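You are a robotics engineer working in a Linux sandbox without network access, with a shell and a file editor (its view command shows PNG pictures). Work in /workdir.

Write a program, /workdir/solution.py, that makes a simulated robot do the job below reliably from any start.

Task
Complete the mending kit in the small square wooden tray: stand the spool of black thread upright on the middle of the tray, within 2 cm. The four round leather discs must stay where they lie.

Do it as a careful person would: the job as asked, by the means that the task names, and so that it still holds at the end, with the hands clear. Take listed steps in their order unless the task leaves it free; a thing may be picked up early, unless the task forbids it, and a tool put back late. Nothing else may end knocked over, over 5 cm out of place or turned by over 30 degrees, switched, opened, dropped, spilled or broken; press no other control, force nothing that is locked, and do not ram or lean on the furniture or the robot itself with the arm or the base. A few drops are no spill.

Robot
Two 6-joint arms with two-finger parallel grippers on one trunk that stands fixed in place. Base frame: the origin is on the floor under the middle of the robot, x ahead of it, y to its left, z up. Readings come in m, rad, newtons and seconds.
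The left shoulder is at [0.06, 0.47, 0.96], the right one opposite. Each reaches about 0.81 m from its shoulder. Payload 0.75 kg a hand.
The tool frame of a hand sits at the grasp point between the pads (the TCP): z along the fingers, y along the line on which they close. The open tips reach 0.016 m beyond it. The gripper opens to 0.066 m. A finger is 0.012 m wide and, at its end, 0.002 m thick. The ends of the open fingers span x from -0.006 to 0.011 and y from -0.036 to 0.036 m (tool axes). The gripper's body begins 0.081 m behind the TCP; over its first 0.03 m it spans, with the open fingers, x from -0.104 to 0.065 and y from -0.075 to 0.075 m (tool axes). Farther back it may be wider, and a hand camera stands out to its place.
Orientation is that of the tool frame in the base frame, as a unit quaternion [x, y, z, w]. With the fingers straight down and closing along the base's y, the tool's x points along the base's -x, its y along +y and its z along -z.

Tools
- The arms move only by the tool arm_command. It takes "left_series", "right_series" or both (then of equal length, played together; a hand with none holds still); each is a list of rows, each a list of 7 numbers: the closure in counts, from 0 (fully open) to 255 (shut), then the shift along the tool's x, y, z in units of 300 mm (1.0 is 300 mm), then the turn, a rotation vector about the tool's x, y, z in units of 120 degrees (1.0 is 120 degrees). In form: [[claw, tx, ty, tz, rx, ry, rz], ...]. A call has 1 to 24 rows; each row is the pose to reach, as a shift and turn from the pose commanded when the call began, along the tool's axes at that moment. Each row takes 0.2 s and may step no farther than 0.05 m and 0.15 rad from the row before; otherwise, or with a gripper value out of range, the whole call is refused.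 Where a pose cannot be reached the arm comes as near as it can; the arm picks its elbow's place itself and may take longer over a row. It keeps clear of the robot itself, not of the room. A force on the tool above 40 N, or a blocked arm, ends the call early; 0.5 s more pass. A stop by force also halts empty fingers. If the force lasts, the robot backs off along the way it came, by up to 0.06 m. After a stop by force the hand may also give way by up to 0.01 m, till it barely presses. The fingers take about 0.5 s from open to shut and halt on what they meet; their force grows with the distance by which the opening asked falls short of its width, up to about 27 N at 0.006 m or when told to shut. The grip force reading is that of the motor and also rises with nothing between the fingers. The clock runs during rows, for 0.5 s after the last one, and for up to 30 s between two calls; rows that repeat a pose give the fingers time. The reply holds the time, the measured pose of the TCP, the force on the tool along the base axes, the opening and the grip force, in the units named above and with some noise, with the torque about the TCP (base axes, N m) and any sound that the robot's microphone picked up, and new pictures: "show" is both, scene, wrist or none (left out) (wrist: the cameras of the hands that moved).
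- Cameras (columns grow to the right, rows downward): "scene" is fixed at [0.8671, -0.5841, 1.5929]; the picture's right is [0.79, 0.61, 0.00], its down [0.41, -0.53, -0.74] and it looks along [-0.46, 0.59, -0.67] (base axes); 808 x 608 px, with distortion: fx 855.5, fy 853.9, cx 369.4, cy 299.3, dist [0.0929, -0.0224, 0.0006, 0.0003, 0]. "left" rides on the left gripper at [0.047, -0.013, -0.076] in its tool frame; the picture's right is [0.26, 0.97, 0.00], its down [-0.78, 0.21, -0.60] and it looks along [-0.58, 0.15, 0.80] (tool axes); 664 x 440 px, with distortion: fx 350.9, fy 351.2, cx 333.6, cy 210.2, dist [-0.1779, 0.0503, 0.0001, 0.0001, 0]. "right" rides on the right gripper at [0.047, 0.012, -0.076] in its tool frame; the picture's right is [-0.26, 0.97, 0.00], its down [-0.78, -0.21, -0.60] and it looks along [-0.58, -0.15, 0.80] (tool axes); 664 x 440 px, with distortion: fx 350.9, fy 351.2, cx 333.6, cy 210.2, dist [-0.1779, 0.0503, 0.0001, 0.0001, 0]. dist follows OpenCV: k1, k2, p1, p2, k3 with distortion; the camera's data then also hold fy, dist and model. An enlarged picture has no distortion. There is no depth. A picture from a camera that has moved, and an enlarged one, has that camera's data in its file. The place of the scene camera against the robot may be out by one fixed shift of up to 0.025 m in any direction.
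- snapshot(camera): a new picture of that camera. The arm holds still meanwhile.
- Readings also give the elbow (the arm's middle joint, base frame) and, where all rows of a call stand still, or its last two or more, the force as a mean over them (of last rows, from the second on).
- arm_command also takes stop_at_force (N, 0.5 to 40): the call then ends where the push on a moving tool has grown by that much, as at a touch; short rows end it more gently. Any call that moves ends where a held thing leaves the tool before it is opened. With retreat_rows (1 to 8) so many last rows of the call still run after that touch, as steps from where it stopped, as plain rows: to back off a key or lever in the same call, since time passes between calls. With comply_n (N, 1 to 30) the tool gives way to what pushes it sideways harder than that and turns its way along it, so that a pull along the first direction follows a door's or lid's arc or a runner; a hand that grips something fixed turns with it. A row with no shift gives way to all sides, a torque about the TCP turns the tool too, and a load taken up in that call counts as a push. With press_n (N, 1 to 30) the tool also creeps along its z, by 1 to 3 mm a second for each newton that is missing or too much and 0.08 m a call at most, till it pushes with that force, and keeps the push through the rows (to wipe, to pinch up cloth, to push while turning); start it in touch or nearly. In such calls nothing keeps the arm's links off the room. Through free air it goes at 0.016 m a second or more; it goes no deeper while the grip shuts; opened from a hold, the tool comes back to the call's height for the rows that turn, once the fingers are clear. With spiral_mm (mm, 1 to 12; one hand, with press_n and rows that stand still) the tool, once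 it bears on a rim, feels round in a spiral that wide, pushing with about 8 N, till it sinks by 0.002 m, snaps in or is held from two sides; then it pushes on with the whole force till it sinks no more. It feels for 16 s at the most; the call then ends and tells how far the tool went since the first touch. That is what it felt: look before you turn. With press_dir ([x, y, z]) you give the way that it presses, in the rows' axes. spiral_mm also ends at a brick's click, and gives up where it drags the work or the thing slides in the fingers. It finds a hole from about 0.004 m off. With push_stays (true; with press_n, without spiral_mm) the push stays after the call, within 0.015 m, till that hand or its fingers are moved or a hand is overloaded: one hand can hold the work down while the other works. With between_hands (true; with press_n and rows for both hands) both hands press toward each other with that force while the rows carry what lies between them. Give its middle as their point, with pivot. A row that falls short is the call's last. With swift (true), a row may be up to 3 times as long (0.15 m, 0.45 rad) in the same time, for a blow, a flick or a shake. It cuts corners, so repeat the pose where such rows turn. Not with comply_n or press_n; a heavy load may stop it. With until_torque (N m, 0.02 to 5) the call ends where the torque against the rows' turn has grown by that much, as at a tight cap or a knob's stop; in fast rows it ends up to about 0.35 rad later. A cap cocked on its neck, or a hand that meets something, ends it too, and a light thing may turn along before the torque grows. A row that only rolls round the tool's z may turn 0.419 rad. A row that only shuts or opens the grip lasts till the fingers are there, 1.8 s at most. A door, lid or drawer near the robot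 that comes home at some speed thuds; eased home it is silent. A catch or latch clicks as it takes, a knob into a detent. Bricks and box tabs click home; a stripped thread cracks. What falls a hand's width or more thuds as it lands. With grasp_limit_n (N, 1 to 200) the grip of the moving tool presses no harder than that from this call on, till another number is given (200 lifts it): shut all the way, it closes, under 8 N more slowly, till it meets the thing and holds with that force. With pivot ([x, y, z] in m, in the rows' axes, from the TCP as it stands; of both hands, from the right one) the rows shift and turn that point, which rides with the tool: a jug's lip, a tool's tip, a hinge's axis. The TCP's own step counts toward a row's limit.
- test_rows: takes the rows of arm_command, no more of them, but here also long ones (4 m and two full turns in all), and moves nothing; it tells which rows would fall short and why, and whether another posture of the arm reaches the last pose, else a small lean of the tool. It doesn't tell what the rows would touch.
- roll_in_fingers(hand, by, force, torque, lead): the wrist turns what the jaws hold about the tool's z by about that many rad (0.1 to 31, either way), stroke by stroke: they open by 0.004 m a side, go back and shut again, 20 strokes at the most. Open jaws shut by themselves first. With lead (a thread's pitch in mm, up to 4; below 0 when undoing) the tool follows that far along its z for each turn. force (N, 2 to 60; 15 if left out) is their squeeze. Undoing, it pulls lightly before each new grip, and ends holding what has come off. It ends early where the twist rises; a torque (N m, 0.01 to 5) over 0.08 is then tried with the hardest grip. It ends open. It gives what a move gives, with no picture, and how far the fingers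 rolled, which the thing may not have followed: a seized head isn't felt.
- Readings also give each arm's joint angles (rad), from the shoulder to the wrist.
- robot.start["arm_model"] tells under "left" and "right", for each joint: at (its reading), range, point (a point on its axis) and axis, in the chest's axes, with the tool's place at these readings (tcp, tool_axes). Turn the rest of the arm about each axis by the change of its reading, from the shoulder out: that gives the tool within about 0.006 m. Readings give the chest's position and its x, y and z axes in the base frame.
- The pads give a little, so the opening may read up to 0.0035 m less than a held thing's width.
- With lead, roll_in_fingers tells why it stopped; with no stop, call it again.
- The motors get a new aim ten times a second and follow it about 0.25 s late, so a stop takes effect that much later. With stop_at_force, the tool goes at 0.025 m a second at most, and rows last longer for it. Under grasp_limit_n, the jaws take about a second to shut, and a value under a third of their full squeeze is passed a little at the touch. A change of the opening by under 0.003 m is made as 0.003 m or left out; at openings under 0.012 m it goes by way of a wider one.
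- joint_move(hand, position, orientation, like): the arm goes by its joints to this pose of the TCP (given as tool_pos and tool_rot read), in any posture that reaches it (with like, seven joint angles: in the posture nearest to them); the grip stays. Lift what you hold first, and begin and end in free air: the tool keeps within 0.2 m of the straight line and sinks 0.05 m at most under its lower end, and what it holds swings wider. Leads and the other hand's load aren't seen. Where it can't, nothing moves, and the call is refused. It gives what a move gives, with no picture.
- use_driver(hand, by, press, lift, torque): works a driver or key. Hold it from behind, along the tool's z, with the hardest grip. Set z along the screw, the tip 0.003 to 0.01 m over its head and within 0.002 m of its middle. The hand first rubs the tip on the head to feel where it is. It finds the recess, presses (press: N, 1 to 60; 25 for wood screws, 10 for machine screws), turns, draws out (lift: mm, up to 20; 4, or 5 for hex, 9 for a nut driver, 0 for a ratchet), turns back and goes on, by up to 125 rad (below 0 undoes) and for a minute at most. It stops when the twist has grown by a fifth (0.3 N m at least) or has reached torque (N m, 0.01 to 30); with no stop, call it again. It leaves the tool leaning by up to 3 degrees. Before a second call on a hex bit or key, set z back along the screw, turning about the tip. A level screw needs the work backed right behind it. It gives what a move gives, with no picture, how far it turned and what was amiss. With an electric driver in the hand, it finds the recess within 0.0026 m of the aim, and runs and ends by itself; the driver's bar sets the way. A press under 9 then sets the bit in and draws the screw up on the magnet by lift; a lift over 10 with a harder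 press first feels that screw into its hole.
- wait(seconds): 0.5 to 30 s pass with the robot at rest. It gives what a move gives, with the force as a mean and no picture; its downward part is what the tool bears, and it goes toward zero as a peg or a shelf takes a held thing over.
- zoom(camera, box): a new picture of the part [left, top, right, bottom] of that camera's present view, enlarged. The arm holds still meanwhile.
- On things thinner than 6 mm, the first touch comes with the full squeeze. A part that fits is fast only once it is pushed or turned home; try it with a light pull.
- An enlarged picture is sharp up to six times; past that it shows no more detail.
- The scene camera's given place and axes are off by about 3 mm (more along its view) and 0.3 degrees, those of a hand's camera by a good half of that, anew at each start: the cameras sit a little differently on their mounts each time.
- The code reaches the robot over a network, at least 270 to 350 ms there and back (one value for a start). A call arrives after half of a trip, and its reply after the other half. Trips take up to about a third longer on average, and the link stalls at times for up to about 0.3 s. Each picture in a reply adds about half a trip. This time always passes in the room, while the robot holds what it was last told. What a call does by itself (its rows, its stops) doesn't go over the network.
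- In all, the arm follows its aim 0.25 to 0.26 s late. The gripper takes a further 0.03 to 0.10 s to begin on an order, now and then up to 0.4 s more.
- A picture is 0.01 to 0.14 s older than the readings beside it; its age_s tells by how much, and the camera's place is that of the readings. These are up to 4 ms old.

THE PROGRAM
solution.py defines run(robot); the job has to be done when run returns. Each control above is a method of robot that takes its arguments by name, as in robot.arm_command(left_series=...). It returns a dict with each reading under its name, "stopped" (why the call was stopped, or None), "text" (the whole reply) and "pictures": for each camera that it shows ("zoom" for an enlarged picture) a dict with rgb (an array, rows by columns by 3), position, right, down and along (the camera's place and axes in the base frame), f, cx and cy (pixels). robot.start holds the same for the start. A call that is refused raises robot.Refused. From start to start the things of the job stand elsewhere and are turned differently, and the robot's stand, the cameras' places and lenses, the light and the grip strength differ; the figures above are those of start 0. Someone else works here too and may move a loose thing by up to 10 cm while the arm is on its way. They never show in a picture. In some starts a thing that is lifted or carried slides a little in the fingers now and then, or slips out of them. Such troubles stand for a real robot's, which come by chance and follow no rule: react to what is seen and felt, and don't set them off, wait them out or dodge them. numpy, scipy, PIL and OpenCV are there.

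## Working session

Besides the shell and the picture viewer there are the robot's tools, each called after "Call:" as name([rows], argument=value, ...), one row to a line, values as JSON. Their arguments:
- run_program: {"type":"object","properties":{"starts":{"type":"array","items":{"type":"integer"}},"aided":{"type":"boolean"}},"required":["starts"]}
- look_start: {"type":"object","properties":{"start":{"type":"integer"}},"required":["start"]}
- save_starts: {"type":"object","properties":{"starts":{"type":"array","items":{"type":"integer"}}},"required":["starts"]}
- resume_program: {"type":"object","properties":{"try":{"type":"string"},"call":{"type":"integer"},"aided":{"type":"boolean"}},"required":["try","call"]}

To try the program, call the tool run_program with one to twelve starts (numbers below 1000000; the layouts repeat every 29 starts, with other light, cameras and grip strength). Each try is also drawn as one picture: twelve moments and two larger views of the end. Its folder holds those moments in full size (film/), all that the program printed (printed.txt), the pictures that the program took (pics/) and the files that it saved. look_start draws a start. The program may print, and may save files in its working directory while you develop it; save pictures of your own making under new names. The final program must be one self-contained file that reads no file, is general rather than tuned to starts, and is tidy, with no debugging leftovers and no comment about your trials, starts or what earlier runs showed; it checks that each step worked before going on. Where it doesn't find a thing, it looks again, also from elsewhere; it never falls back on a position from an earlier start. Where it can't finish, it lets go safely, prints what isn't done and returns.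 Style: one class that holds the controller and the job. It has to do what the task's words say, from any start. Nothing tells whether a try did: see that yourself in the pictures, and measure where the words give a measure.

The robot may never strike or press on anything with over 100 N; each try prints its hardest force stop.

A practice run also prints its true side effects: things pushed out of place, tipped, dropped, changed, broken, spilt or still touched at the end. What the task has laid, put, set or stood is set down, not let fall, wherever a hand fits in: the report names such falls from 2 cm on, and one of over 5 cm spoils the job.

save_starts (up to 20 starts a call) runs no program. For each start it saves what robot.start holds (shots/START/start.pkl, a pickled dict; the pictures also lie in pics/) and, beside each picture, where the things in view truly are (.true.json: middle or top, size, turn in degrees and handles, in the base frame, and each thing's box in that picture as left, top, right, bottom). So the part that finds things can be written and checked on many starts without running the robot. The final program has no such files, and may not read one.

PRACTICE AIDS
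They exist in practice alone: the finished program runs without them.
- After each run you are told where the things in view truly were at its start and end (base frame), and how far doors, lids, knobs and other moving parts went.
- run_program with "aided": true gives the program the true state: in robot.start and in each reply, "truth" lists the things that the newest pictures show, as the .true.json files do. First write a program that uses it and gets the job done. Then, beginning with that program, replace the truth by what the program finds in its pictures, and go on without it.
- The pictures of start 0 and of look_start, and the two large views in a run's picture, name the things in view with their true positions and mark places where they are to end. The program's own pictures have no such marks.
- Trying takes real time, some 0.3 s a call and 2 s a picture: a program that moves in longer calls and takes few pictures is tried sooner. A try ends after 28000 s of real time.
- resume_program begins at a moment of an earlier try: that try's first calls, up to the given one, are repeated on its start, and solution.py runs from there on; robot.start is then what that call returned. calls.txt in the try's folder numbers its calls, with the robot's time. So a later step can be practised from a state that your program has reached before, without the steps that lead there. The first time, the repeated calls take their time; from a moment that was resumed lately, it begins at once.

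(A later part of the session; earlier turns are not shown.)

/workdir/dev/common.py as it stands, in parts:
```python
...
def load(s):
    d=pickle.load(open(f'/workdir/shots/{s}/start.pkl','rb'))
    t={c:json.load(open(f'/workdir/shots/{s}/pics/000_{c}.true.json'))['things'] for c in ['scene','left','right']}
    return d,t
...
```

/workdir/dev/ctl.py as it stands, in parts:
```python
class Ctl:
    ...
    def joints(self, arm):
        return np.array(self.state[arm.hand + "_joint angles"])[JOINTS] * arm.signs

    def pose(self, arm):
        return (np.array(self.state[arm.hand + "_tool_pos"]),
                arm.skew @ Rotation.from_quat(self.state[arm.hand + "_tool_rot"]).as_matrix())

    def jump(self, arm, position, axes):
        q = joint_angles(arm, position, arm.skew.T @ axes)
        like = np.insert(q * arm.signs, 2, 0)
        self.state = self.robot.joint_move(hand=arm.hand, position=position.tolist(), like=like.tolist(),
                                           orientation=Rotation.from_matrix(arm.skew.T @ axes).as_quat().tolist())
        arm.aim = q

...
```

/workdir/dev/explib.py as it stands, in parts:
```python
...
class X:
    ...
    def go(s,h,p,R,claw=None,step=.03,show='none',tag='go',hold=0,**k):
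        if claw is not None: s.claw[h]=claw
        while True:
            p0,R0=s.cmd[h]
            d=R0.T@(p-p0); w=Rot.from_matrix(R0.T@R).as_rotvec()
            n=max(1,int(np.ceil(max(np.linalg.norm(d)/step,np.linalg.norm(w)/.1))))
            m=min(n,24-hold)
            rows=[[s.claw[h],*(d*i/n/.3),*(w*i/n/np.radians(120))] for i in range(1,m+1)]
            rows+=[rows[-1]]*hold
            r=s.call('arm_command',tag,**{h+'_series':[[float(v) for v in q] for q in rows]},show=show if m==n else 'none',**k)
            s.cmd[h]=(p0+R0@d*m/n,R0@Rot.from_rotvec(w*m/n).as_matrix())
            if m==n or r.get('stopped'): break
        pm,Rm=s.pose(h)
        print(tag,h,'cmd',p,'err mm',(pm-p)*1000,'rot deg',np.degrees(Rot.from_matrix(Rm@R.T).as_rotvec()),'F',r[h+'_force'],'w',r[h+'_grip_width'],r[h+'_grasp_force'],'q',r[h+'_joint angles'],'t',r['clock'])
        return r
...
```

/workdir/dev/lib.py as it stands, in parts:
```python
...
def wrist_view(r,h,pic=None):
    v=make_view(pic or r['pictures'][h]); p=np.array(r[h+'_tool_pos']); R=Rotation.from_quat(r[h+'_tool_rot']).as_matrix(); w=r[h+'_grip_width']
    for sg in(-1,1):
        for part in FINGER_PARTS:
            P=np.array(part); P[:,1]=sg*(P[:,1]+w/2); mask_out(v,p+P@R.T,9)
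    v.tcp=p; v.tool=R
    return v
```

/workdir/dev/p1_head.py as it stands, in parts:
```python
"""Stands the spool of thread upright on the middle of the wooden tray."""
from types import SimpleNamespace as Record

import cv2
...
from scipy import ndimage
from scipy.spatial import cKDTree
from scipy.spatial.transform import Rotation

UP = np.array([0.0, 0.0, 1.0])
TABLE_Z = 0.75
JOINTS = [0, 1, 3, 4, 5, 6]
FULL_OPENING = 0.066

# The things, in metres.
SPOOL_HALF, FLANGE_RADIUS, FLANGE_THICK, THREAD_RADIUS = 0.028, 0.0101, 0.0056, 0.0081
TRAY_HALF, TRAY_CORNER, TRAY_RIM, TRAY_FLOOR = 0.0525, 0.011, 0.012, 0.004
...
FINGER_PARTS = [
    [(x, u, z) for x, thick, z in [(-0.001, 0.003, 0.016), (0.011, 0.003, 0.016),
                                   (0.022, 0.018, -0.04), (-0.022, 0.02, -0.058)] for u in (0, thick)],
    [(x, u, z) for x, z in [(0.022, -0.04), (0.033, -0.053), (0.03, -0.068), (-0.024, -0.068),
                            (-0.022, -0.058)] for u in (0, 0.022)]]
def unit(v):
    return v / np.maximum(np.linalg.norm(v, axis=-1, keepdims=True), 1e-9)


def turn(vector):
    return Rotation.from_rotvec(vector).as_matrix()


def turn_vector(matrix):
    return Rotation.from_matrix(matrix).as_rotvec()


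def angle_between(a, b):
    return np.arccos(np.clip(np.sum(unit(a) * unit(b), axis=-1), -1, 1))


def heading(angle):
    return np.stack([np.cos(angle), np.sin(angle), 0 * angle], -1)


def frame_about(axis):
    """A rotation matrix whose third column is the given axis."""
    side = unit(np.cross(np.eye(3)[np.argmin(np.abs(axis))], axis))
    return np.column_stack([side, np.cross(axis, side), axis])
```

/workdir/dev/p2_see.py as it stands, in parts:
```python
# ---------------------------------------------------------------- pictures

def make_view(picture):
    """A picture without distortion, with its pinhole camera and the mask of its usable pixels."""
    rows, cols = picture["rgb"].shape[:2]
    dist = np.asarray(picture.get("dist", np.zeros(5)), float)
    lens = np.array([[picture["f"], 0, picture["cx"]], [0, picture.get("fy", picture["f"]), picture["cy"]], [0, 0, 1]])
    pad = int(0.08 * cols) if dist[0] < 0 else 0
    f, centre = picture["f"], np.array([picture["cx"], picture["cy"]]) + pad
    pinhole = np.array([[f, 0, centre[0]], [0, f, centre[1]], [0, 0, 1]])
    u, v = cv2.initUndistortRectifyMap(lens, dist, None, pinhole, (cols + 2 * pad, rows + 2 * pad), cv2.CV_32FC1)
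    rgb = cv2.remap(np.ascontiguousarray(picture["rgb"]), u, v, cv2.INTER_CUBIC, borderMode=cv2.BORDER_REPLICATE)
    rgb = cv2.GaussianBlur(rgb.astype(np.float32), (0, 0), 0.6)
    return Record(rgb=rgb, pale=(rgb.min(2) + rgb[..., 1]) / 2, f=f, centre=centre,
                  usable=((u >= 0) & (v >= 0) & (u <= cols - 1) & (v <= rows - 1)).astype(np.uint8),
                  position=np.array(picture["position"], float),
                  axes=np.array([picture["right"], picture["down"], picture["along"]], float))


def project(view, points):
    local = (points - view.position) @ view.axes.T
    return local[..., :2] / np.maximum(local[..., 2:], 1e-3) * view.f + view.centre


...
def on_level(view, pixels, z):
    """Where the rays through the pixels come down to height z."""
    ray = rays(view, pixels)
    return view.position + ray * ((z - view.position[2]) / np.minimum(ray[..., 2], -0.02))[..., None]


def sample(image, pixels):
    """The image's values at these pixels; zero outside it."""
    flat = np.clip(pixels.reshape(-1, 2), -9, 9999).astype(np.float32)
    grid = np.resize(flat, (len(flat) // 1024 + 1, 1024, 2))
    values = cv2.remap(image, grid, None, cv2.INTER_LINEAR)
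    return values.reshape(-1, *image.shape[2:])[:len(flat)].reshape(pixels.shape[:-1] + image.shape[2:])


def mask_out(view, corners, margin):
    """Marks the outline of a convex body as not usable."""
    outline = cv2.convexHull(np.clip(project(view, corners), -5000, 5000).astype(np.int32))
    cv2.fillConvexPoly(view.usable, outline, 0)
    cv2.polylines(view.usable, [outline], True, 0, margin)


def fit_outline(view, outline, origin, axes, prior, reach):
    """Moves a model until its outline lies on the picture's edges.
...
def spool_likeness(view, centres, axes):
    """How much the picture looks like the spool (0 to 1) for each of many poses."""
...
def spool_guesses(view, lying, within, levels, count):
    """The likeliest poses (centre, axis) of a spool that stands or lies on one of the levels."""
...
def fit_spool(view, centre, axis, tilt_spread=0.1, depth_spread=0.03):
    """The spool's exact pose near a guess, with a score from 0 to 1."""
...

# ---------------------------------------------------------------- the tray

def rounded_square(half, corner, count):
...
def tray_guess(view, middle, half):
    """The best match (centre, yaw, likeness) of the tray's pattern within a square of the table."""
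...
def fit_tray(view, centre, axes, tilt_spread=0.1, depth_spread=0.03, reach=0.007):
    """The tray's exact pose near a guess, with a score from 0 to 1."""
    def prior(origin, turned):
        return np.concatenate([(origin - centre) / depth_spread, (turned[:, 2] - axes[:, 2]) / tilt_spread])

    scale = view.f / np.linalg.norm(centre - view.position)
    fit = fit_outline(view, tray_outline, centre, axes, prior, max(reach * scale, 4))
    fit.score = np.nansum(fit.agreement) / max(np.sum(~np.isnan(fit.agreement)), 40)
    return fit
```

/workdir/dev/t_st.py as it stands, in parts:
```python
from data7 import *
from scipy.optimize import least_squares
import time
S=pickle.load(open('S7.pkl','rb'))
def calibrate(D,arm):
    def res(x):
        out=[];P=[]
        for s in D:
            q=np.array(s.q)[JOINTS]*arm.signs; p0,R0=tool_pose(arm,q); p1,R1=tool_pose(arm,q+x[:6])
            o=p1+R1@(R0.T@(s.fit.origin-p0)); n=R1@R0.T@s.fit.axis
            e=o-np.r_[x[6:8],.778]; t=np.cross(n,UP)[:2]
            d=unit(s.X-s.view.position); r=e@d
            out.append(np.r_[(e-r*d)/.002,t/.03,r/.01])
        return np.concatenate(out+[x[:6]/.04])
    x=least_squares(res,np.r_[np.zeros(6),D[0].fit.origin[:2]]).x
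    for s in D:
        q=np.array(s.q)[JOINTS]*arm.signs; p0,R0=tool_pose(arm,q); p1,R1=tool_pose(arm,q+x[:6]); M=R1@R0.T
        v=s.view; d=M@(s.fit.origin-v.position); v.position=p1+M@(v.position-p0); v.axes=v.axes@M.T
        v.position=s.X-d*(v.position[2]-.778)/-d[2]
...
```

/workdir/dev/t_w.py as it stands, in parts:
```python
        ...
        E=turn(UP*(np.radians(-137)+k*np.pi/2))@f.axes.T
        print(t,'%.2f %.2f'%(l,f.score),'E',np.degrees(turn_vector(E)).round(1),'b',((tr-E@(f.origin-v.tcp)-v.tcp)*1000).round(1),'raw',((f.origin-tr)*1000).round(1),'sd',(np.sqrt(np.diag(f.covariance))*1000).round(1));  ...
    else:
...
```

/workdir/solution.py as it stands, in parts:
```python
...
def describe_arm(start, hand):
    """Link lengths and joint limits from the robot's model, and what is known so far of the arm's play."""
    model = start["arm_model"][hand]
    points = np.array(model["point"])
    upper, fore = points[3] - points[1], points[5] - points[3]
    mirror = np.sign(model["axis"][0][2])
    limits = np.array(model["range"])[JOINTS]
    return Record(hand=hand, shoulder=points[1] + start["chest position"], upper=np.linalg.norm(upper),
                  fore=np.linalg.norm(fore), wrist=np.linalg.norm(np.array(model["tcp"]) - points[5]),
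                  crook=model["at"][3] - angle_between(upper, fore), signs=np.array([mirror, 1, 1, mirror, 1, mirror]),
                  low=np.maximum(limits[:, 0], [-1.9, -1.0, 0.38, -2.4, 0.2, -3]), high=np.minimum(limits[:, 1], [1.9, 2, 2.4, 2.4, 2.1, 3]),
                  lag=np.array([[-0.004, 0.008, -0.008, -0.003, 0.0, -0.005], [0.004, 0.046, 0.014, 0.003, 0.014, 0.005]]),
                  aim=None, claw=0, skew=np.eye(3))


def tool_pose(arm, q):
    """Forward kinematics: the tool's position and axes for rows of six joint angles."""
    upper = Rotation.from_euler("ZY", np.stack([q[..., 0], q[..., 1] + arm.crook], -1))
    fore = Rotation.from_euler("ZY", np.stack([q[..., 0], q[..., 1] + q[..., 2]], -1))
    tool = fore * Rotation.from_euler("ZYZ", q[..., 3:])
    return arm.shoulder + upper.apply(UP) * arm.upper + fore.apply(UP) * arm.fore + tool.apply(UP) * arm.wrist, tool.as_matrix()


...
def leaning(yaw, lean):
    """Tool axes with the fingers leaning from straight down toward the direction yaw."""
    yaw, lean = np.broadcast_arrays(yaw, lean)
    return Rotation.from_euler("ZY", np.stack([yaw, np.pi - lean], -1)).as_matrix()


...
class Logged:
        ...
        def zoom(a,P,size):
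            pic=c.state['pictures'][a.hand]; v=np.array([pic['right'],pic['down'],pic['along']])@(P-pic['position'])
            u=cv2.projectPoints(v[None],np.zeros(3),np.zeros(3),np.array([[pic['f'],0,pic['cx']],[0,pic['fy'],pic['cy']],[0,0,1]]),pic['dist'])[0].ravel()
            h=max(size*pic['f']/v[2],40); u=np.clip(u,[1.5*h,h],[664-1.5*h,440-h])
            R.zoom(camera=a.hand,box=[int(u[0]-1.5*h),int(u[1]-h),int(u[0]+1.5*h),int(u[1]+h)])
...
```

```bash
cd /workdir/dev; mkdir -p old; cp p1_head.py p2_see.py p4_kin.py ctl.py old/
python - <<'E'
s=open('p1_head.py').read()
s=s.replace('''from types import SimpleNamespace as Record
''','''from itertools import combinations
from types import SimpleNamespace as Record
''').replace('''from scipy.spatial import cKDTree
''','''from scipy.optimize import least_squares
''')
s=s.replace('''FULL_OPENING = 0.066
''','''
# The hand and its moves, in metres.
FULL_OPENING, NARROW_OPENING = 0.066, 0.042
STAND_OFF = 0.07
FAST, CARRY, SLOW = 0.03, 0.02, 0.008

# The map of the table: its first corner, its cells' size and their numbers.
MAP_CORNER, MAP_CELL, MAP_SHAPE = np.array([0.15, -0.6, TABLE_Z]), 0.004, (200, 300, 48)
''')
open('p1_head.py','w').write(s)
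s=open('p2_see.py').read()
s=s.replace('''    return Record(rgb=rgb, pale=(rgb.min(2) + rgb[..., 1]) / 2, f=f, centre=centre,
''','''    return Record(rgb=rgb, pale=(rgb.min(2) + rgb[..., 1]) / 2, f=f, centre=centre, lens=(lens, dist), size=(cols, rows),
''')
s=s.replace('''    fit = fit_outline(view, tray_outline, centre, axes, prior, max(reach * scale, 4))
''','''    fit = fit_outline(view, tray_outline, centre, axes, prior, max(reach * scale, 4))
    fit.axis = fit.axes[:, 2]
''')
s=s.replace('''# ---------------------------------------------------------------- the tray
''','''def best_spool(view, centres, axes, tilt_spread=0.1):
    """The best fit of the spool, begun at the likeliest of many poses."""
    centres, axes = (np.reshape(part, (-1, 3)) for part in np.broadcast_arrays(centres, axes))
    best = np.argmax(spool_likeness(view, centres, axes))
    return fit_spool(view, centres[best], axes[best], tilt_spread)


def track_spool(view, centre, axis, reach):
    """Finds the spool again no farther than reach from where it is expected."""
    steps = np.arange(-reach, reach, 0.001)
    across = np.stack(np.meshgrid(steps, steps, [0]), -1) @ frame_about(unit(centre - view.position)).T
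    return best_spool(view, centre + across, axis)


# ---------------------------------------------------------------- the tray
''')
open('p2_see.py','w').write(s)
E
cat > p3_room.py <<'E'
# ---------------------------------------------------------------- what else stands on the table

def relief(views, middle):
    """Points on the surfaces round a spot of the table, found by sweeping a level plane through the views."""
    cell, count = 0.00125, 352
    levels = np.arange(TABLE_Z - 0.012, TABLE_Z + 0.15, 0.004)

    def plan_to_picture(view, z):
        corner = np.append(middle[:2] - cell * count / 2, z)
        lens = np.array([[view.f, 0, view.centre[0]], [0, view.f, view.centre[1]], [0, 0, 1]])
        return lens @ view.axes @ np.column_stack([[cell, 0, 0], [0, cell, 0], corner - view.position])

    def in_plan(view, image, z):
        return cv2.warpPerspective(image, plan_to_picture(view, z), (count, count),
                                   flags=cv2.INTER_LINEAR | cv2.WARP_INVERSE_MAP)

    def window(a, b):
        return cv2.GaussianBlur(cv2.transform(a * b, np.ones((1, 3))), (0, 0), 2.2)

    details = [np.log(view.rgb + 25) - cv2.GaussianBlur(np.log(view.rgb + 25), (0, 0), 3.5) for view in views]
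    masks = [cv2.erode(view.usable, np.ones((11, 11))) for view in views]
    agreement = []
    for z in levels:
        plans = [in_plan(view, detail, z) for view, detail in zip(views, details)]
        seen = [in_plan(view, mask, z) for view, mask in zip(views, masks)]
        power = [window(plan, plan) + 0.002 for plan in plans]
        pairs = [(2 * window(plans[a], plans[b]) / (power[a] + power[b]), seen[a] * seen[b])
                 for a, b in combinations(range(len(views)), 2)]
        agreement.append(sum(match * both for match, both in pairs) / (sum(both for _, both in pairs) + np.float32(0.2)))
    heights = []
    for view, mask in zip(views, masks):
        volume = np.array([cv2.warpPerspective(match, np.diag([0.5, 0.5, 1]) @ plan_to_picture(view, z), mask[::2, ::2].shape[::-1])
                           for match, z in zip(agreement, levels)]) * mask[::2, ::2]
        best, top = volume.argmax(0), volume.max(0)
        rival = np.max(volume * (np.abs(np.arange(len(levels))[:, None, None] - best) > 4), 0)
        heights.append(np.where((top > 0.45) & (top > rival + 0.1), levels[best], 0).astype(np.float32))
    points = []
    for view, height in zip(views, heights):
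        found = on_level(view, np.argwhere(height)[:, ::-1] * 2.0, height[height > 0])
        votes = sum(np.abs(sample(other_height, np.round(project(other, found) / 2)) - found[:, 2]) < 0.006
                    for other, other_height in zip(views, heights))
        points.append(found[votes > 1])
    return np.concatenate(points)


def map_cells(points):
    """The index of each point's cell in the map of the table."""
    cells = np.clip(np.round((points - MAP_CORNER) / MAP_CELL).astype(int), 0, np.subtract(MAP_SHAPE, 1))
    return tuple(np.moveaxis(cells, -1, 0))


def map_places(z):
    """The middles of the map's cells at height z."""
    x, y = np.indices(MAP_SHAPE[:2]) * MAP_CELL + MAP_CORNER[:2, None, None]
    return np.stack([x, y, np.full(x.shape, z)], -1)


def height_map(points):
    """The top of the things in each cell. Tall things are grown, as glass rims and pins hardly show."""
    counts = np.zeros(MAP_SHAPE, np.float32)
    np.add.at(counts, map_cells(points), 1)
    solid = (counts > 0) & (ndimage.uniform_filter(counts, 3) * 27 > 24)
    heights = np.max(solid * np.arange(MAP_SHAPE[2]), 2) * MAP_CELL + TABLE_Z
    tall = ndimage.binary_opening(ndimage.binary_closing(heights > TABLE_Z + 0.07), np.ones((2, 2)))
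    crown = ndimage.distance_transform_edt(~tall) * MAP_CELL < 0.009 if tall.any() else tall
    heights = np.where(crown, np.maximum(heights, TABLE_Z + 0.11), heights)
    return np.where(heights > TABLE_Z + 0.017, heights, TABLE_Z)


def distance_field(heights):
    """For each cell of the map, the distance to the nearest thing that stands on the table."""
    levels = TABLE_Z + (np.arange(MAP_SHAPE[2]) + 0.5) * MAP_CELL
    solid = levels < np.nan_to_num(heights)[..., None]
    return ndimage.distance_transform_edt(~solid) * MAP_CELL if solid.any() else np.ones(MAP_SHAPE)


def bare_table(view):
    """For each cell of the map, whether the view shows the table's plain dark cover there."""
    light = np.log(cv2.GaussianBlur(view.rgb, (0, 0), 1.2) + 25)
    rough = np.max(ndimage.morphological_gradient(light, (5, 5, 1)), 2)
    cover = np.median(light[(rough < np.median(rough)) & (view.usable > 0)], 0)
    tint = np.ptp(light - cover, axis=2)
    plain = (rough < 0.25) & (tint < 0.25) & (np.abs(np.mean(light - cover, 2)) < 0.65) & (view.usable > 0)
    return sample(plain.astype(np.float32), project(view, map_places(TABLE_Z))) > 0.9


E
cat > p4_kin.py <<'E'
# ---------------------------------------------------------------- the arms

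def describe_arm(start, hand):
    """An arm's links, limits and camera from the robot's own data, with first guesses of its joints' errors.

    lag is by how much a joint's reading differs from its command when it turns forward and backward;
    offset is by how much the joint truly differs from its reading.
    """
    model = start["arm_model"][hand]
    points = np.array(model["point"])
    upper, fore = points[3] - points[1], points[5] - points[3]
    mirror = np.sign(model["axis"][0][2])
    limits = np.array(model["range"])[JOINTS]
    eye = np.subtract(start["pictures"][hand]["position"], start[hand + "_tool_pos"])
    return Record(hand=hand, shoulder=points[1] + start["chest position"], upper=np.linalg.norm(upper),
                  fore=np.linalg.norm(fore), wrist=np.linalg.norm(np.array(model["tcp"]) - points[5]),
                  crook=model["at"][3] - angle_between(upper, fore), signs=np.array([mirror, 1, 1, mirror, 1, mirror]),
                  low=np.maximum(limits[:, 0], [-1.9, -1.0, 0.44, -2.5, 0.17, -3.05]),
                  high=np.minimum(limits[:, 1], [1.9, 2.0, 2.4, 2.5, 2.1, 3.05]),
                  eye=Rotation.from_quat(start[hand + "_tool_rot"]).inv().apply(eye),
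                  lag=np.array([[-0.004, 0.008, -0.008, -0.003, 0.0, -0.005], [0.004, 0.046, 0.014, 0.003, 0.014, 0.005]]),
                  offset=np.zeros(6), sightings=[], command=None, claw=0, load=None, parked=False)


def tool_pose(arm, q):
    """Forward kinematics: the tool's position and axes for rows of six joint angles."""
    upper = Rotation.from_euler("ZY", np.stack([q[..., 0], q[..., 1] + arm.crook], -1))
    fore = Rotation.from_euler("ZY", np.stack([q[..., 0], q[..., 1] + q[..., 2]], -1))
    tool = fore * Rotation.from_euler("ZYZ", q[..., 3:])
    return (arm.shoulder + upper.apply(UP) * arm.upper + fore.apply(UP) * arm.fore + tool.apply(UP) * arm.wrist,
            tool.as_matrix())


def joint_angles(arm, position, axes):
    """Inverse kinematics, with the elbow up and the wrist bent forward; gives the readings to aim for."""
    wrist = position - arm.wrist * axes[..., 2] - arm.shoulder
    waist, out = np.arctan2(wrist[..., 1], wrist[..., 0]), np.hypot(wrist[..., 0], wrist[..., 1])
    bend = np.arccos(np.clip((np.sum(wrist ** 2, -1) - arm.upper ** 2 - arm.fore ** 2) / (2 * arm.upper * arm.fore), -1, 1))
    upper = np.arctan2(out, wrist[..., 2]) - np.arctan2(arm.fore * np.sin(bend), arm.upper + arm.fore * np.cos(bend))
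    m = np.swapaxes(Rotation.from_euler("ZY", np.stack([waist, upper + bend], -1)).as_matrix(), -1, -2) @ axes
    return np.stack([waist, upper - arm.crook, bend + arm.crook, np.arctan2(m[..., 1, 2], m[..., 0, 2]),
                     np.arccos(np.clip(m[..., 2, 2], -1, 1)), np.arctan2(m[..., 2, 1], -m[..., 2, 0])], -1) - arm.offset


def joint_room(arm, position, axes):
    """About how far, in metres, the tool could still shift from these poses; below 0 out of reach."""
    q = joint_angles(arm, position, axes)
    return np.min(np.minimum(q - arm.low, arm.high - q) * [0.3, 0.13, 0.06, 0.05, 0.07, 0.05], -1)


def leaning(yaw, lean):
    """Tool axes with the fingers leaning from straight down toward the direction yaw."""
    return Rotation.from_euler("ZY", [yaw, np.pi - lean]).as_matrix()


def bearing(arm, place):
    return np.arctan2(place[1] - arm.shoulder[1], place[0] - arm.shoulder[0])


def distance_from(arm, place):
    return np.linalg.norm((place - arm.shoulder)[:2])


def viewpoint(arm, place, distance, above_tips, yaw=0.0):
    """The steepest pose in reach from which the hand's camera sees a place just above the fingertips."""
    sight = unit([0.005 + above_tips, 0, 0.016] - arm.eye)
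    axes = np.array([leaning(bearing(arm, place) + yaw, lean) for lean in np.radians(np.arange(8, 50, 2))])
    positions = place - axes @ (arm.eye + distance * sight)
    best = np.argmax(np.minimum(joint_room(arm, positions, axes), 0.02))
    return positions[best], axes[best]


def straight(arm, start, position, axes):
    """Joint angles along the straight line from the joint angles start to a pose."""
    here, facing = tool_pose(arm, start + arm.offset)
    share = np.linspace(0, 1, 12)[1:, None]
    path = joint_angles(arm, here + share * (position - here), turn(share * turn_vector(axes @ facing.T)) @ facing)
    return np.vstack([start, np.clip(path, arm.low, arm.high)])


def paced(arm, path, step):
    """The path cut into rows of about this length, with a gentle start and end."""
    lengths = np.linalg.norm(np.diff(tool_pose(arm, path)[0], axis=0), axis=1)
    along = np.append(0, np.cumsum(np.maximum(lengths, np.abs(np.diff(path, axis=0)).max(1) / 6) + 1e-9))
    share = np.linspace(0, 1, int(along[-1] / step) + 4)[1:]
    share = 0.5 * share + 0.25 * (1 - np.cos(np.pi * share))
    return np.column_stack([np.interp(share * along[-1], along, angles) for angles in path.T])


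def hand_points(opening):
    """Points on the fingers, the rail, the camera and the housing, in the tool frame."""
    points = []
    for z in np.linspace(0.016, -0.08, 13):
        back = np.interp(-z, [-0.016, 0.058, 0.08], [-0.001, -0.023, -0.025])
        front = np.interp(-z, [-0.016, 0.04, 0.055, 0.08], [0.011, 0.022, 0.033, 0.03])
        thick = np.interp(-z, [-0.016, 0.045], [0.003, 0.022])
        points += [(x, side * (opening / 2 + u), z) for x in (back, front) for u in (0, thick) for side in (-1, 1)]
    points += [(x, y, z) for x, z in [(-0.035, -0.081), (0, -0.081), (0.034, -0.081), (0.034, -0.105), (-0.104, -0.085)]
               for y in np.linspace(-0.075, 0.075, 11)]
    points += [(x, y, z) for x, z in [(0.045, -0.072), (0.065, -0.08), (0.06, -0.1), (0.04, -0.14)]
               for y in np.linspace(-0.03, 0.03, 5)]
    return np.array(points)


def holding(lean, depth=0.003):
    """The spool's pose in the tool frame when the fingers take it below its top, at this angle to its axis."""
    axis = -np.array([np.sin(lean), 0, np.cos(lean)])
    return Record(origin=np.array([0.004, 0, depth]) - 0.017 * axis, axis=axis)


def poses_round(hold, centre, axis):
    """All the tool poses, round the spool's axis, that put the held spool at this place."""
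    spins = turn(np.outer(np.radians(np.arange(0, 360, 4)), axis))
    axes = spins @ frame_about(axis) @ frame_about(hold.axis).T
    return centre - axes @ hold.origin, axes


E
cat > p5_job.py <<'E'
# ---------------------------------------------------------------- the job

class SpoolJob:
    """Finds spool and tray, carries the spool over with one arm or both in turn, and checks how it stands."""

    def __init__(self, robot):
        self.robot, self.state = robot, robot.start
        self.arms = [describe_arm(robot.start, hand) for hand in ("left", "right")]
        self.heights = np.full(MAP_SHAPE[:2], np.nan)
        self.field = np.ones(MAP_SHAPE)
        self.spool = self.tray = None

    # ---- moving

    def joints(self, arm):
        return np.array(self.state[arm.hand + "_joint angles"])[JOINTS] * arm.signs

    def pose(self, arm):
        return tool_pose(arm, self.joints(arm) + arm.offset)

    def opening(self, arm):
        return self.state[arm.hand + "_grip_width"]

    def command(self, arm, rows):
        self.state = self.robot.arm_command(**{arm.hand + "_series": rows}, show="none")
        if self.state["stopped"]:
            raise RuntimeError(f"the {arm.hand} arm was stopped: {self.state['stopped']}")

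    def grip(self, arm, opening):
        arm.claw = int(round(255 * (1 - opening / FULL_OPENING)))
        self.command(arm, [[arm.claw] + [0] * 6] * 4)

    def follow(self, arm, path, step, free=True):
        """Leads the arm along a path of joint angles, commanding ahead by what each joint's friction holds back."""
        arm.parked = False
        here = start = self.joints(arm)
        lag, way, commands = here - arm.command, np.zeros(6), [arm.command]
        for q in paced(arm, path, step):
            moving = np.abs(q - here) > 0.002
            way, here = np.where(moving, np.sign(q - here), way), np.where(moving, q, here)
            lag = np.where(way > 0, np.minimum(arm.lag[0], lag), np.where(way < 0, np.maximum(arm.lag[1], lag), lag))
            command = np.clip(here - lag, arm.low - 0.02, arm.high - 0.003)
            (p0, p1), (r0, r1) = tool_pose(arm, np.array([commands[-1], command]))
            parts = int(max(np.linalg.norm(p1 - p0) / 0.045, np.linalg.norm(turn_vector(r0.T @ r1)) / 0.135)) + 1
            commands += list(np.linspace(commands[-1], command, parts + 1)[1:])
        commands.append(commands[-1])
        for first in range(0, len(commands) - 1, 24):
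            positions, axes = tool_pose(arm, np.array(commands[first:first + 25]))
            rows = np.column_stack([np.full(len(axes) - 1, arm.claw), (positions[1:] - positions[0]) @ axes[0] / 0.3,
                                    turn_vector(axes[0].T @ axes[1:]) / np.radians(120)])
            try:
                self.command(arm, rows.tolist())
            except RuntimeError:
                arm.command = self.joints(arm) - arm.lag.mean(0)
                raise
            arm.command = commands[first + len(rows)]
        now = self.joints(arm)
        self.note('follow', arm.hand, 'way', way.astype(int), 'moved', ((now - start) * 1000).round().astype(int), 'lag', ((now - arm.command) * 1000).round().astype(int), 'err', ((now - path[-1]) * 1000).round().astype(int), 'mm', ((tool_pose(arm, now)[0] - tool_pose(arm, path[-1])[0]) * 1000).round(1))
        for side, sign in enumerate((1, -1) if free else ()):
            turned = (way == sign) & ((np.abs(now - start) > 0.003) | ((path[-1] - now) * sign > 0.002))
            arm.lag[side] += np.where(turned, np.clip(0.6 * (now - arm.command - arm.lag[side]), -0.012, 0.012), 0)

    def move(self, arm, position, axes, step=SLOW, free=True):
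        """Moves the tool in a straight line."""
        self.follow(arm, straight(arm, self.joints(arm), position, axes), step, free)

    def travel(self, arm, position, axes):
        """Moves the tool up, over whatever is or may be in the way, and down to the pose."""
        here, facing = self.pose(arm)
        body = hand_points(self.opening(arm))
        if arm.load:
            body = np.vstack([body, arm.load.origin + np.outer([-SPOOL_HALF, 0, SPOOL_HALF], arm.load.axis)])
        tops = ndimage.maximum_filter(np.nan_to_num(self.heights, nan=TABLE_Z + 0.1), 11) + 0.015
        goal = np.clip(joint_angles(arm, position, axes), arm.low, arm.high)
        for level in np.arange(TABLE_Z + 0.08, TABLE_Z + 0.3, 0.01):
            rise = straight(arm, self.joints(arm), here + UP * max(level - here[2], 0), facing)
            fall = straight(arm, goal, position + UP * max(level - position[2], 0), axes)[::-1]
            across = np.linspace(rise[-1], fall[0], 24)
            positions, frames = tool_pose(arm, across + arm.offset)
            points = positions[:, None] + body @ np.swapaxes(frames, 1, 2)
            if np.all(points[..., 2] > tops[map_cells(points)[:2]]):
                break
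        self.note('travel level', round(level, 3))
        self.follow(arm, np.vstack([rise, across, fall]), CARRY if arm.load else FAST)

    def back_off(self, arm):
        """Draws the fingers back along their own direction."""
        position, axes = self.pose(arm)
        self.move(arm, position - STAND_OFF * axes[:, 2], axes)

    def park(self, arm):
        """Brings the arm to rest high up before its shoulder; the joint move also makes its command known."""
        if arm.parked:
            return
        yaw = -0.1 * np.sign(arm.shoulder[1])
        position, axes = arm.shoulder + 0.3 * heading(yaw) + 0.12 * UP, leaning(yaw, 0.0)
        q = joint_angles(arm, position, axes)
        if arm.command is not None:
            self.travel(arm, position, axes)
        position, axes = tool_pose(arm, q)
        self.state = self.robot.joint_move(hand=arm.hand, position=position.tolist(),
                                           orientation=Rotation.from_matrix(axes).as_quat().tolist(),
                                           like=np.insert(q * arm.signs, 2, 0).tolist())
        arm.command, arm.parked = q, True
        if arm.claw:
            self.grip(arm, FULL_OPENING)

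    # ---- looking

    def look(self, arm, picture=None):
        """A view from the hand's camera, put where the hand truly is, with the fingers masked."""
        view = make_view(picture or self.robot.snapshot(camera=arm.hand)["pictures"][arm.hand])
        view.joints, view.tool = self.joints(arm), tool_pose(arm, self.joints(arm))
        self.relocate(arm, view)
        for side in (-1, 1):
            for part in FINGER_PARTS:
                corners = (np.array(part) + [0, self.opening(arm) / 2, 0]) * [1, side, 1]
                mask_out(view, view.tool[0] + corners @ view.tool[1].T, int(view.f / 40))
        return view

    def relocate(self, arm, view, *fits):
        """Moves a view, and what was found in it, by what has since been learnt of the joints' errors."""
        (old, old_axes), (new, new_axes) = view.tool, tool_pose(arm, view.joints + arm.offset)
        change = new_axes @ old_axes.T
        view.position, view.axes, view.tool = new + change @ (view.position - old), view.axes @ change.T, (new, new_axes)
        for fit in fits:
            fit.origin, fit.axis, fit.axes = new + change @ (fit.origin - old), change @ fit.axis, change @ fit.axes

    def calibrate(self, arm, view, fit, spot):
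        """Adds a sighting of a thing that stands level at a spot, and works out the joints' errors anew."""
        position, axes = view.tool
        sight = unit(fit.origin - view.position)
        flat = unit(sight * [1, 1, 0])
        depth_spread = 0.02 * np.linalg.norm(fit.origin - view.position)
        tilt_spreads = (0.008, 0.008) if spot.flat else (0.04, 0.015)
        arm.sightings = arm.sightings[-11:] + [Record(
            joints=view.joints, origin=(fit.origin - position) @ axes, axis=fit.axis @ axes, spot=spot,
            shift_weight=frame_about(sight) / [0.0015, 0.0015, depth_spread],
            tilt_weight=np.column_stack([flat, np.cross(UP, flat)]) / tilt_spreads)]
        spots = list({id(seen.spot): seen.spot for seen in arm.sightings}.values())

        def residuals(x):
            for each, xy in zip(spots, x[6:].reshape(-1, 2)):
                each.place[:2] = xy
            poses = tool_pose(arm, np.array([seen.joints for seen in arm.sightings]) + x[:6])
            gaps = [np.append((p + r @ seen.origin - seen.spot.place) @ seen.shift_weight, r @ seen.axis @ seen.tilt_weight)
                    for seen, p, r in zip(arm.sightings, *poses)]
            return np.append(np.array(gaps) * 0.9 ** np.arange(len(gaps))[::-1, None], x[:6] / [0.025, 0.02, 0.025, 0.05, 0.05, 0.05])

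        x = least_squares(residuals, np.concatenate([arm.offset] + [each.place[:2] for each in spots]), loss="soft_l1").x
        residuals(x)
        arm.offset = x[:6]
        self.relocate(arm, view, fit)
        self.note('calibrate', arm.hand, 'score %.2f' % fit.score, 'at', fit.origin.round(4), 'tilt', np.degrees(fit.axis[:2]).round(1), 'offset', np.degrees(arm.offset).round(1))

    def enlarge(self, arm, view, place, size):
        """An enlarged view of a place."""
        local = view.axes @ (place - view.position)
        pixel = cv2.projectPoints(local[None], np.zeros(3), np.zeros(3), *view.lens)[0].ravel()
        half = np.array([1.5, 1]) * np.clip(size * view.f / local[2], 40, 150)
        pixel = np.clip(pixel, half, view.size - half)
        box = np.concatenate([pixel - half, pixel + half]).astype(int).tolist()
        return self.look(arm, self.robot.zoom(camera=arm.hand, box=box)["pictures"]["zoom"])

    def search_spool(self, view, middle, radius):
        """Fits of the spool, standing or lying, round a place; the best come first."""
        def within(points):
            return np.linalg.norm((points - middle)[:, :2], axis=1) < radius

        fits = [fit_spool(view, *guess) for guess in spool_guesses(view, False, within, TABLE_Z + np.array([-0.015, 0, 0.015]), 4)]
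        return sorted((fit for fit in fits if fit.score > 0.45), key=lambda fit: -fit.score)

    def search_tray(self, view, middle, half):
        """The tray's fit round a place, or None."""
        centre, axes, likeness = tray_guess(view, middle, half)
        fit = fit_tray(view, centre, axes)
        fit = fit_tray(view, fit.origin, fit.axes, reach=0.003)
        self.note('search_tray', '%.2f %.2f' % (likeness, fit.score), fit.origin.round(3))
        return fit if likeness > 0.45 and fit.score > 0.5 else None

    def survey(self, arm, place, find=None, flat=False):
        """Maps the things round a place from three views. find(view, place) gives the fit of a thing that is there."""
        views, fits, spot = [], [], Record(place=place.copy(), flat=flat)
        for distance, above_tips, yaw in [(0.35, -0.006, 0.17), (0.35, -0.006, -0.17), (0.32, 0.008, 0.0)]:
            self.travel(arm, *viewpoint(arm, spot.place, distance, above_tips, yaw))
            views.append(self.look(arm))
            if find:
                fits.append(find(views[-1], spot.place))
                if not fits[-1]:
                    return None
                self.calibrate(arm, views[-1], fits[-1], spot)
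        for view, fit in zip(views, fits):
            self.relocate(arm, view, fit)
            sight = unit(fit.origin - view.position)
            view.position = spot.place - sight * (sight @ (spot.place - view.position))
        points = relief(views, spot.place)
        if find and not flat:
            points = points[np.linalg.norm((points - spot.place)[:, :2], axis=1) > 0.019]
        seen = sum(sample(view.usable, project(view, map_places(TABLE_Z + 0.07))) for view in views) > 1
        seen &= np.abs(map_places(0) - spot.place)[..., :2].max(2) < 0.2
        heights = height_map(points)
        self.heights = np.where(seen, heights, np.fmax(self.heights, np.where(heights > TABLE_Z, heights, np.nan)))
        self.field = distance_field(self.heights)
        spot.views, spot.fit = views, fits[-1] if fits else None
        self.keep('survey', spot=spot, heights=self.heights, points=points)
        return spot

    # ---- planning

    def best_pose(self, arm, hold, centre, axis, placing):
        """The tool pose at a spool's place that leaves the most room, with its worth and its gap to other things."""
        positions, axes = poses_round(hold, centre, axis)
        stops = [positions, positions - STAND_OFF * axes[..., 2], positions + 0.06 * UP]
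        if placing:
            stops.append(self.tray_outlook(positions, axes))
        room = np.min([joint_room(arm, stop, axes) for stop in stops], 0)
        if room.max() < 0.004:
            return None
        positions, axes, room = (part[room >= 0.004] for part in (positions, axes, room))
        hand = hand_points(NARROW_OPENING)
        swept = np.concatenate([hand - back * UP for back in np.linspace(0, STAND_OFF, 5)])
        points = positions[:, None] + swept @ np.swapaxes(axes, 1, 2)
        gap = self.field[map_cells(points)].min(1)
        twist = np.abs(joint_angles(arm, positions, axes)[:, 3])
        worth = np.minimum(gap, 0.016) + 0.2 * np.minimum(gap, 0.03) + 0.5 * np.minimum(room, 0.016) - 0.002 * twist
        best = np.argmax(worth)
        return Record(position=positions[best], axes=axes[best], worth=worth[best], gap=gap[best], room=room[best], hold=hold)

    @staticmethod
    def tray_outlook(position, axes):
        """Where the hand waits, short of a place and above it, to see the place past the held spool."""
        return position + 0.06 * UP + axes @ [0.035, 0, -0.035] * [1, 1, 0] * 1.5

    def plan_grip(self, arm, goal):
        """The best way to take the spool so that it can also be stood at the goal, or None."""
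        plans = []
        for lean in np.radians(np.arange(10, 61, 2.5)):
            take = self.best_pose(arm, holding(lean), self.spool.place, UP, False)
            put = take and self.best_pose(arm, take.hold, goal + SPOOL_HALF * UP, UP, True)
            if put:
                plans.append((take.worth + 0.7 * put.worth - 0.006 * lean, take, put, lean))
        if not plans:
            return None
        _, take, put, lean = max(plans, key=lambda plan: plan[0])
        self.note('plan', arm.hand, 'lean', np.degrees(lean).round(), *[f'| gap {p.gap:.3f} room {p.room:.3f} yaw {np.degrees(np.arctan2(p.axes[1, 2], p.axes[0, 2]) - bearing(arm, p.position)):.0f}' for p in (take, put)])
        self.keep('plan', take=take, put=put)
        return take

    # ---- handling

    def pick(self, arm, plan):
        """Closes in on the spool, looking again at every stop, and grips it."""
        centre, axes, hold = self.spool.place, plan.axes, plan.hold
        self.travel(arm, centre - axes @ (hold.origin + STAND_OFF * UP), axes)
        self.grip(arm, NARROW_OPENING)
        for back, reach in [(STAND_OFF / 2, 0.016), (0, 0.008), (0, 0.008), (0, 0.008), (0, 0.008)]:
            view = self.look(arm)
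            fit = track_spool(view, centre, UP, reach)
            self.keep('fit', view=view, fit=fit)
            if fit.score < 0.45:
                self.note('score', fit.score)
                raise RuntimeError("the spool is no longer where it was seen")
            self.calibrate(arm, view, fit, self.spool)
            position, facing = self.pose(arm)
            centre = fit.origin
            miss = (centre + 0.017 * UP - position) @ facing - (hold.origin + 0.017 * hold.axis)
            self.note('miss', (miss * 1000).round(1))
            if np.all(np.abs(miss) < [0.003, 0.003, 0.005]):
                break
            self.move(arm, centre - axes @ (hold.origin + back * UP), axes)
        self.grip(arm, 0)
        self.note('grip', self.opening(arm), self.state[arm.hand + '_grasp_force'])
        if not 0.01 < self.opening(arm) < 0.024:
            raise RuntimeError("the fingers missed the spool")
        arm.load = Record(origin=(centre - position) @ facing * [1, 0, 1], axis=unit(UP @ facing * [1, 0, 1]))
        self.check_load(arm, self.look(arm))

    def check_load(self, arm, view):
        """Measures how the spool sits in the fingers."""
        if self.opening(arm) < 0.01:
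            arm.load = None
            raise RuntimeError("the spool slipped out of the fingers")
        position, axes = view.tool
        fit = track_spool(view, position + axes @ arm.load.origin, axes @ arm.load.axis, 0.004)
        self.keep('fit', view=view, fit=fit)
        origin, axis = (fit.origin - position) @ axes, fit.axis @ axes
        self.note('load score %.2f' % fit.score, (origin * 1000).round(1), np.degrees(axis).round(1), 'was', (arm.load.origin * 1000).round(1), np.degrees(arm.load.axis).round(1), self.opening(arm))
        if fit.score > 0.45:
            arm.load = Record(origin=origin, axis=axis)

    def place_on_tray(self, arm):
        """Carries the spool to the tray, aims by a fresh view of the tray and sets it down."""
        for _ in range(4):
            plan = self.best_pose(arm, arm.load, self.tray.fit.origin + (TRAY_FLOOR + SPOOL_HALF) * UP, UP, True)
            if not plan:
                raise RuntimeError("the tray is out of reach")
            self.travel(arm, self.tray_outlook(plan.position, plan.axes), plan.axes)
            view = self.look(arm)
            self.check_load(arm, view)
            fit = fit_tray(view, self.tray.fit.origin, self.tray.fit.axes, reach=0.01)
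            fit = fit_tray(view, fit.origin, fit.axes, reach=0.003)
            self.keep('tray', view=view, fit=fit)
            if fit.score > 0.5:
                self.calibrate(arm, view, fit, self.tray)
                self.tray.fit = fit
                return self.set_down(arm, fit.origin + TRAY_FLOOR * UP, plan.axes)
            self.note('tray score', fit.score)
            raise RuntimeError("the tray is not where it was")

    def set_down(self, arm, foot, axes):
        """Lowers the spool until the arm no longer follows, lets go and draws back."""
        tilt = np.cross(axes @ arm.load.axis, UP)
        axes = turn(tilt) @ axes
        goal = foot + SPOOL_HALF * UP - axes @ arm.load.origin
        self.move(arm, goal + 0.03 * UP, axes, CARRY)
        view = self.look(arm)
        self.check_load(arm, view)
        fit = fit_tray(view, self.tray.fit.origin, self.tray.fit.axes, tilt_spread=0.01, depth_spread=0.003, reach=0.004)
        self.keep('tray', view=view, fit=fit)
        self.note('hover tray %.2f' % fit.score, ((fit.origin - self.tray.fit.origin) * 1000).round(1))
        for height in (0.012, -0.005, -0.011, -0.017):
            self.move(arm, goal + height * UP, axes, free=height > 0)
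            position, facing = self.pose(arm)
            self.note('foot', ((position + facing @ (arm.load.origin - SPOOL_HALF * arm.load.axis) - foot) * 1000).round(1))
            if height < 0 and position[2] > goal[2] + height + 0.004:
                break
        self.keep('fit', view=self.look(arm), fit=None)
        arm.load = None
        self.grip(arm, NARROW_OPENING)
        self.back_off(arm)

    def offset_on_tray(self, arm):
        """How far the spool stands from the tray's middle; infinite if it is not seen standing there."""
        self.grip(arm, FULL_OPENING)
        self.travel(arm, *viewpoint(arm, self.tray.place, 0.24, 0.004))
        view = self.look(arm)
        tray = self.search_tray(view, self.tray.place, 0.03)
        spool = track_spool(view, tray.origin + (TRAY_FLOOR + SPOOL_HALF) * tray.axis, tray.axis, 0.02)
        self.keep('fit', view=view, fit=spool)
        sight = unit(spool.origin - view.position)
        centre = spool.origin + sight * (TRAY_FLOOR + SPOOL_HALF - (spool.origin - tray.origin) @ tray.axis) / (sight @ tray.axis)
        self.note('final %.2f' % spool.score, ((centre - tray.origin) * 1000).round(1), np.degrees(angle_between(spool.axis, tray.axis)).round(1))
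        return np.linalg.norm(np.cross(centre - tray.origin, tray.axis))

    def run(self):
        for arm in self.arms:
            self.park(arm)
        scene = make_view(self.robot.snapshot(camera="scene")["pictures"]["scene"])
        middle = np.array([0.55, 0.0, TABLE_Z])
        tray = self.search_tray(scene, middle, 0.32).origin * [1, 1, 0] + TABLE_Z * UP
        spool = self.search_spool(scene, middle, 0.4)[0].origin * [1, 1, 0] + (TABLE_Z + SPOOL_HALF) * UP
        arm = min(self.arms, key=lambda arm: max(distance_from(arm, spool), distance_from(arm, tray)))
        self.tray = self.survey(arm, tray, lambda view, place: self.search_tray(view, place, 0.13), flat=True)
        self.spool = self.survey(arm, spool, lambda view, place: next(iter(self.search_spool(view, place, 0.13)), None))
        self.pick(arm, self.plan_grip(arm, self.tray.place + TRAY_FLOOR * UP))
        self.place_on_tray(arm)
        self.offset_on_tray(arm)
        self.park(arm)
E
cat > devtail.py <<'E'


import pickle, time, copy, traceback
np.set_printoptions(precision=4,suppress=True,linewidth=220)
class Logged:
    def __init__(s,r): s.r=r; s.start=r.start; s.Refused=r.Refused; s.log=[('start',{},r.start)]; s.n=0
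    def __getattr__(s,n):
        def f(**k):
            s.n+=1; x=getattr(s.r,n)(**k); s.log.append((n,k,x)); return x
        return f
def _slim(x):
    if isinstance(x,Record):
        return Record(**{k:(v.astype(np.uint8) if k=='rgb' and (v:=v.clip(0,255)) is not None else _slim(v)) for k,v in vars(x).items() if k!='pale'})
    if isinstance(x,list): return [_slim(v) for v in x]
    return copy.deepcopy(x)
def run(robot):
    R=Logged(robot); out=open('notes.txt','w'); kept=[]
    def note(self,*a): print(R.n,'%.1f'%self.state['clock'],*a,file=out,flush=True)
    def keep(self,name,**k): kept.append((name,R.n,{a:_slim(b) for a,b in k.items()}))
    SpoolJob.note=note; SpoolJob.keep=keep
    try: SpoolJob(R).run()
    except Exception: print(traceback.format_exc()[-400:]); print(traceback.format_exc(),file=out,flush=True)
    finally:
        pickle.dump(R.log,open('log.pkl','wb')); pickle.dump(kept,open('kept.pkl','wb'))
E
cat > build.sh <<'E'
cd /workdir/dev; cat p[0-9]_*.py devtail.py > ../solution.py; python -m pyflakes ../solution.py 2>/dev/null; python -c "import ast;ast.parse(open('/workdir/solution.py').read())"
E
sh build.sh; grep -n "snapshot" ../runs/00[3-6]*/calls.txt | head -3
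```

```text
../runs/006_start0/calls.txt:4:4 7.7 s snapshot
../runs/006_start0/calls.txt:8:8 12.6 s snapshot
```

Call:
run_program(starts=[0], aided=true)

```text
start 0: the program crashed; ended at 0 s after 0 calls; force stops 0; side effects: none; picture: runs/008_start0/film.png
truly, at the start (base frame, m): thread spool middle [0.605, -0.057, 0.778], turned 150.0 degrees; wooden tray top [0.422, 0.036, 0.754], turned -137.0 degrees; leather disc middle [0.424, 0.074, 0.756], turned -137.0 degrees; leather disc middle [0.384, 0.037, 0.756], turned -137.0 degrees; wooden tray middle [0.422, 0.036, 0.756], turned -137.0 degrees; leather disc middle [0.46, 0.035, 0.756], turned -137.0 degrees; leather disc middle [0.421, -0.002, 0.756], turned -137.0 degrees; wool needle middle [0.533, 0.088, 0.751], turned 113.0 degrees; banded yarn skein middle [0.507, -0.075, 0.774]; yarn skein middle [0.574, 0.005, 0.77]
truly, at the end (base frame, m): thread spool middle [0.605, -0.057, 0.778], turned 150.0 degrees; wooden tray top [0.422, 0.036, 0.754], turned -137.0 degrees; leather disc middle [0.424, 0.074, 0.756], turned -137.0 degrees; leather disc middle [0.384, 0.037, 0.756], turned -137.0 degrees; wooden tray middle [0.422, 0.036, 0.756], turned -137.0 degrees; leather disc middle [0.46, 0.035, 0.756], turned -137.0 degrees; leather disc middle [0.421, -0.002, 0.756], turned -137.0 degrees; wool needle middle [0.533, 0.088, 0.751], turned 113.0 degrees; banded yarn skein middle [0.507, -0.075, 0.774]; yarn skein middle [0.574, 0.005, 0.77]
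Traceback (most recent call last):
  File "solution.py", line 953
    return Record(**{k:(v.astype(np.uint8) if k=='rgb' and (v:=v.clip(0,255)) is not None else _slim(v)) for k,v in vars(x).items() if k!='pale'})
                                                            ^
SyntaxError: assignment expression cannot rebind comprehension iteration variable 'v'
```

```bash
cd /workdir/dev; sed -i "s/v.astype(np.uint8) if k=='rgb' and (v:=v.clip(0,255)) is not None else/v.clip(0,255).astype(np.uint8) if k=='rgb' else/" devtail.py
cat > build.sh <<'E'
cd /workdir/dev; cat p[0-9]_*.py devtail.py > ../solution.py; python -c "compile(open('/workdir/solution.py').read(),'s','exec')"
E
sh build.sh; wc -l p*.py
```

```text
   64 p1_head.py
  315 p2_see.py
   86 p3_room.py
  117 p4_kin.py
  358 p5_job.py
  940 total
```

Call:
run_program(starts=[0], aided=true)

```text
start 0: the program ran to its end; ended at 70 s after 39 calls; force stops 0; side effects: none; picture: runs/009_start0/film.png
truly, at the start (base frame, m): thread spool middle [0.605, -0.057, 0.778], turned 150.0 degrees; wooden tray top [0.422, 0.036, 0.754], turned -137.0 degrees; leather disc middle [0.424, 0.074, 0.756], turned -137.0 degrees; leather disc middle [0.384, 0.037, 0.756], turned -137.0 degrees; wooden tray middle [0.422, 0.036, 0.756], turned -137.0 degrees; leather disc middle [0.46, 0.035, 0.756], turned -137.0 degrees; leather disc middle [0.421, -0.002, 0.756], turned -137.0 degrees; wool needle middle [0.533, 0.088, 0.751], turned 113.0 degrees; banded yarn skein middle [0.507, -0.075, 0.774]; yarn skein middle [0.574, 0.005, 0.77]
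truly, at the end (base frame, m): thread spool middle [0.422, 0.038, 0.782], turned 174.0 degrees; wooden tray top [0.422, 0.036, 0.754], turned -137.0 degrees; yarn end middle [0.445, -0.18, 0.751]
```

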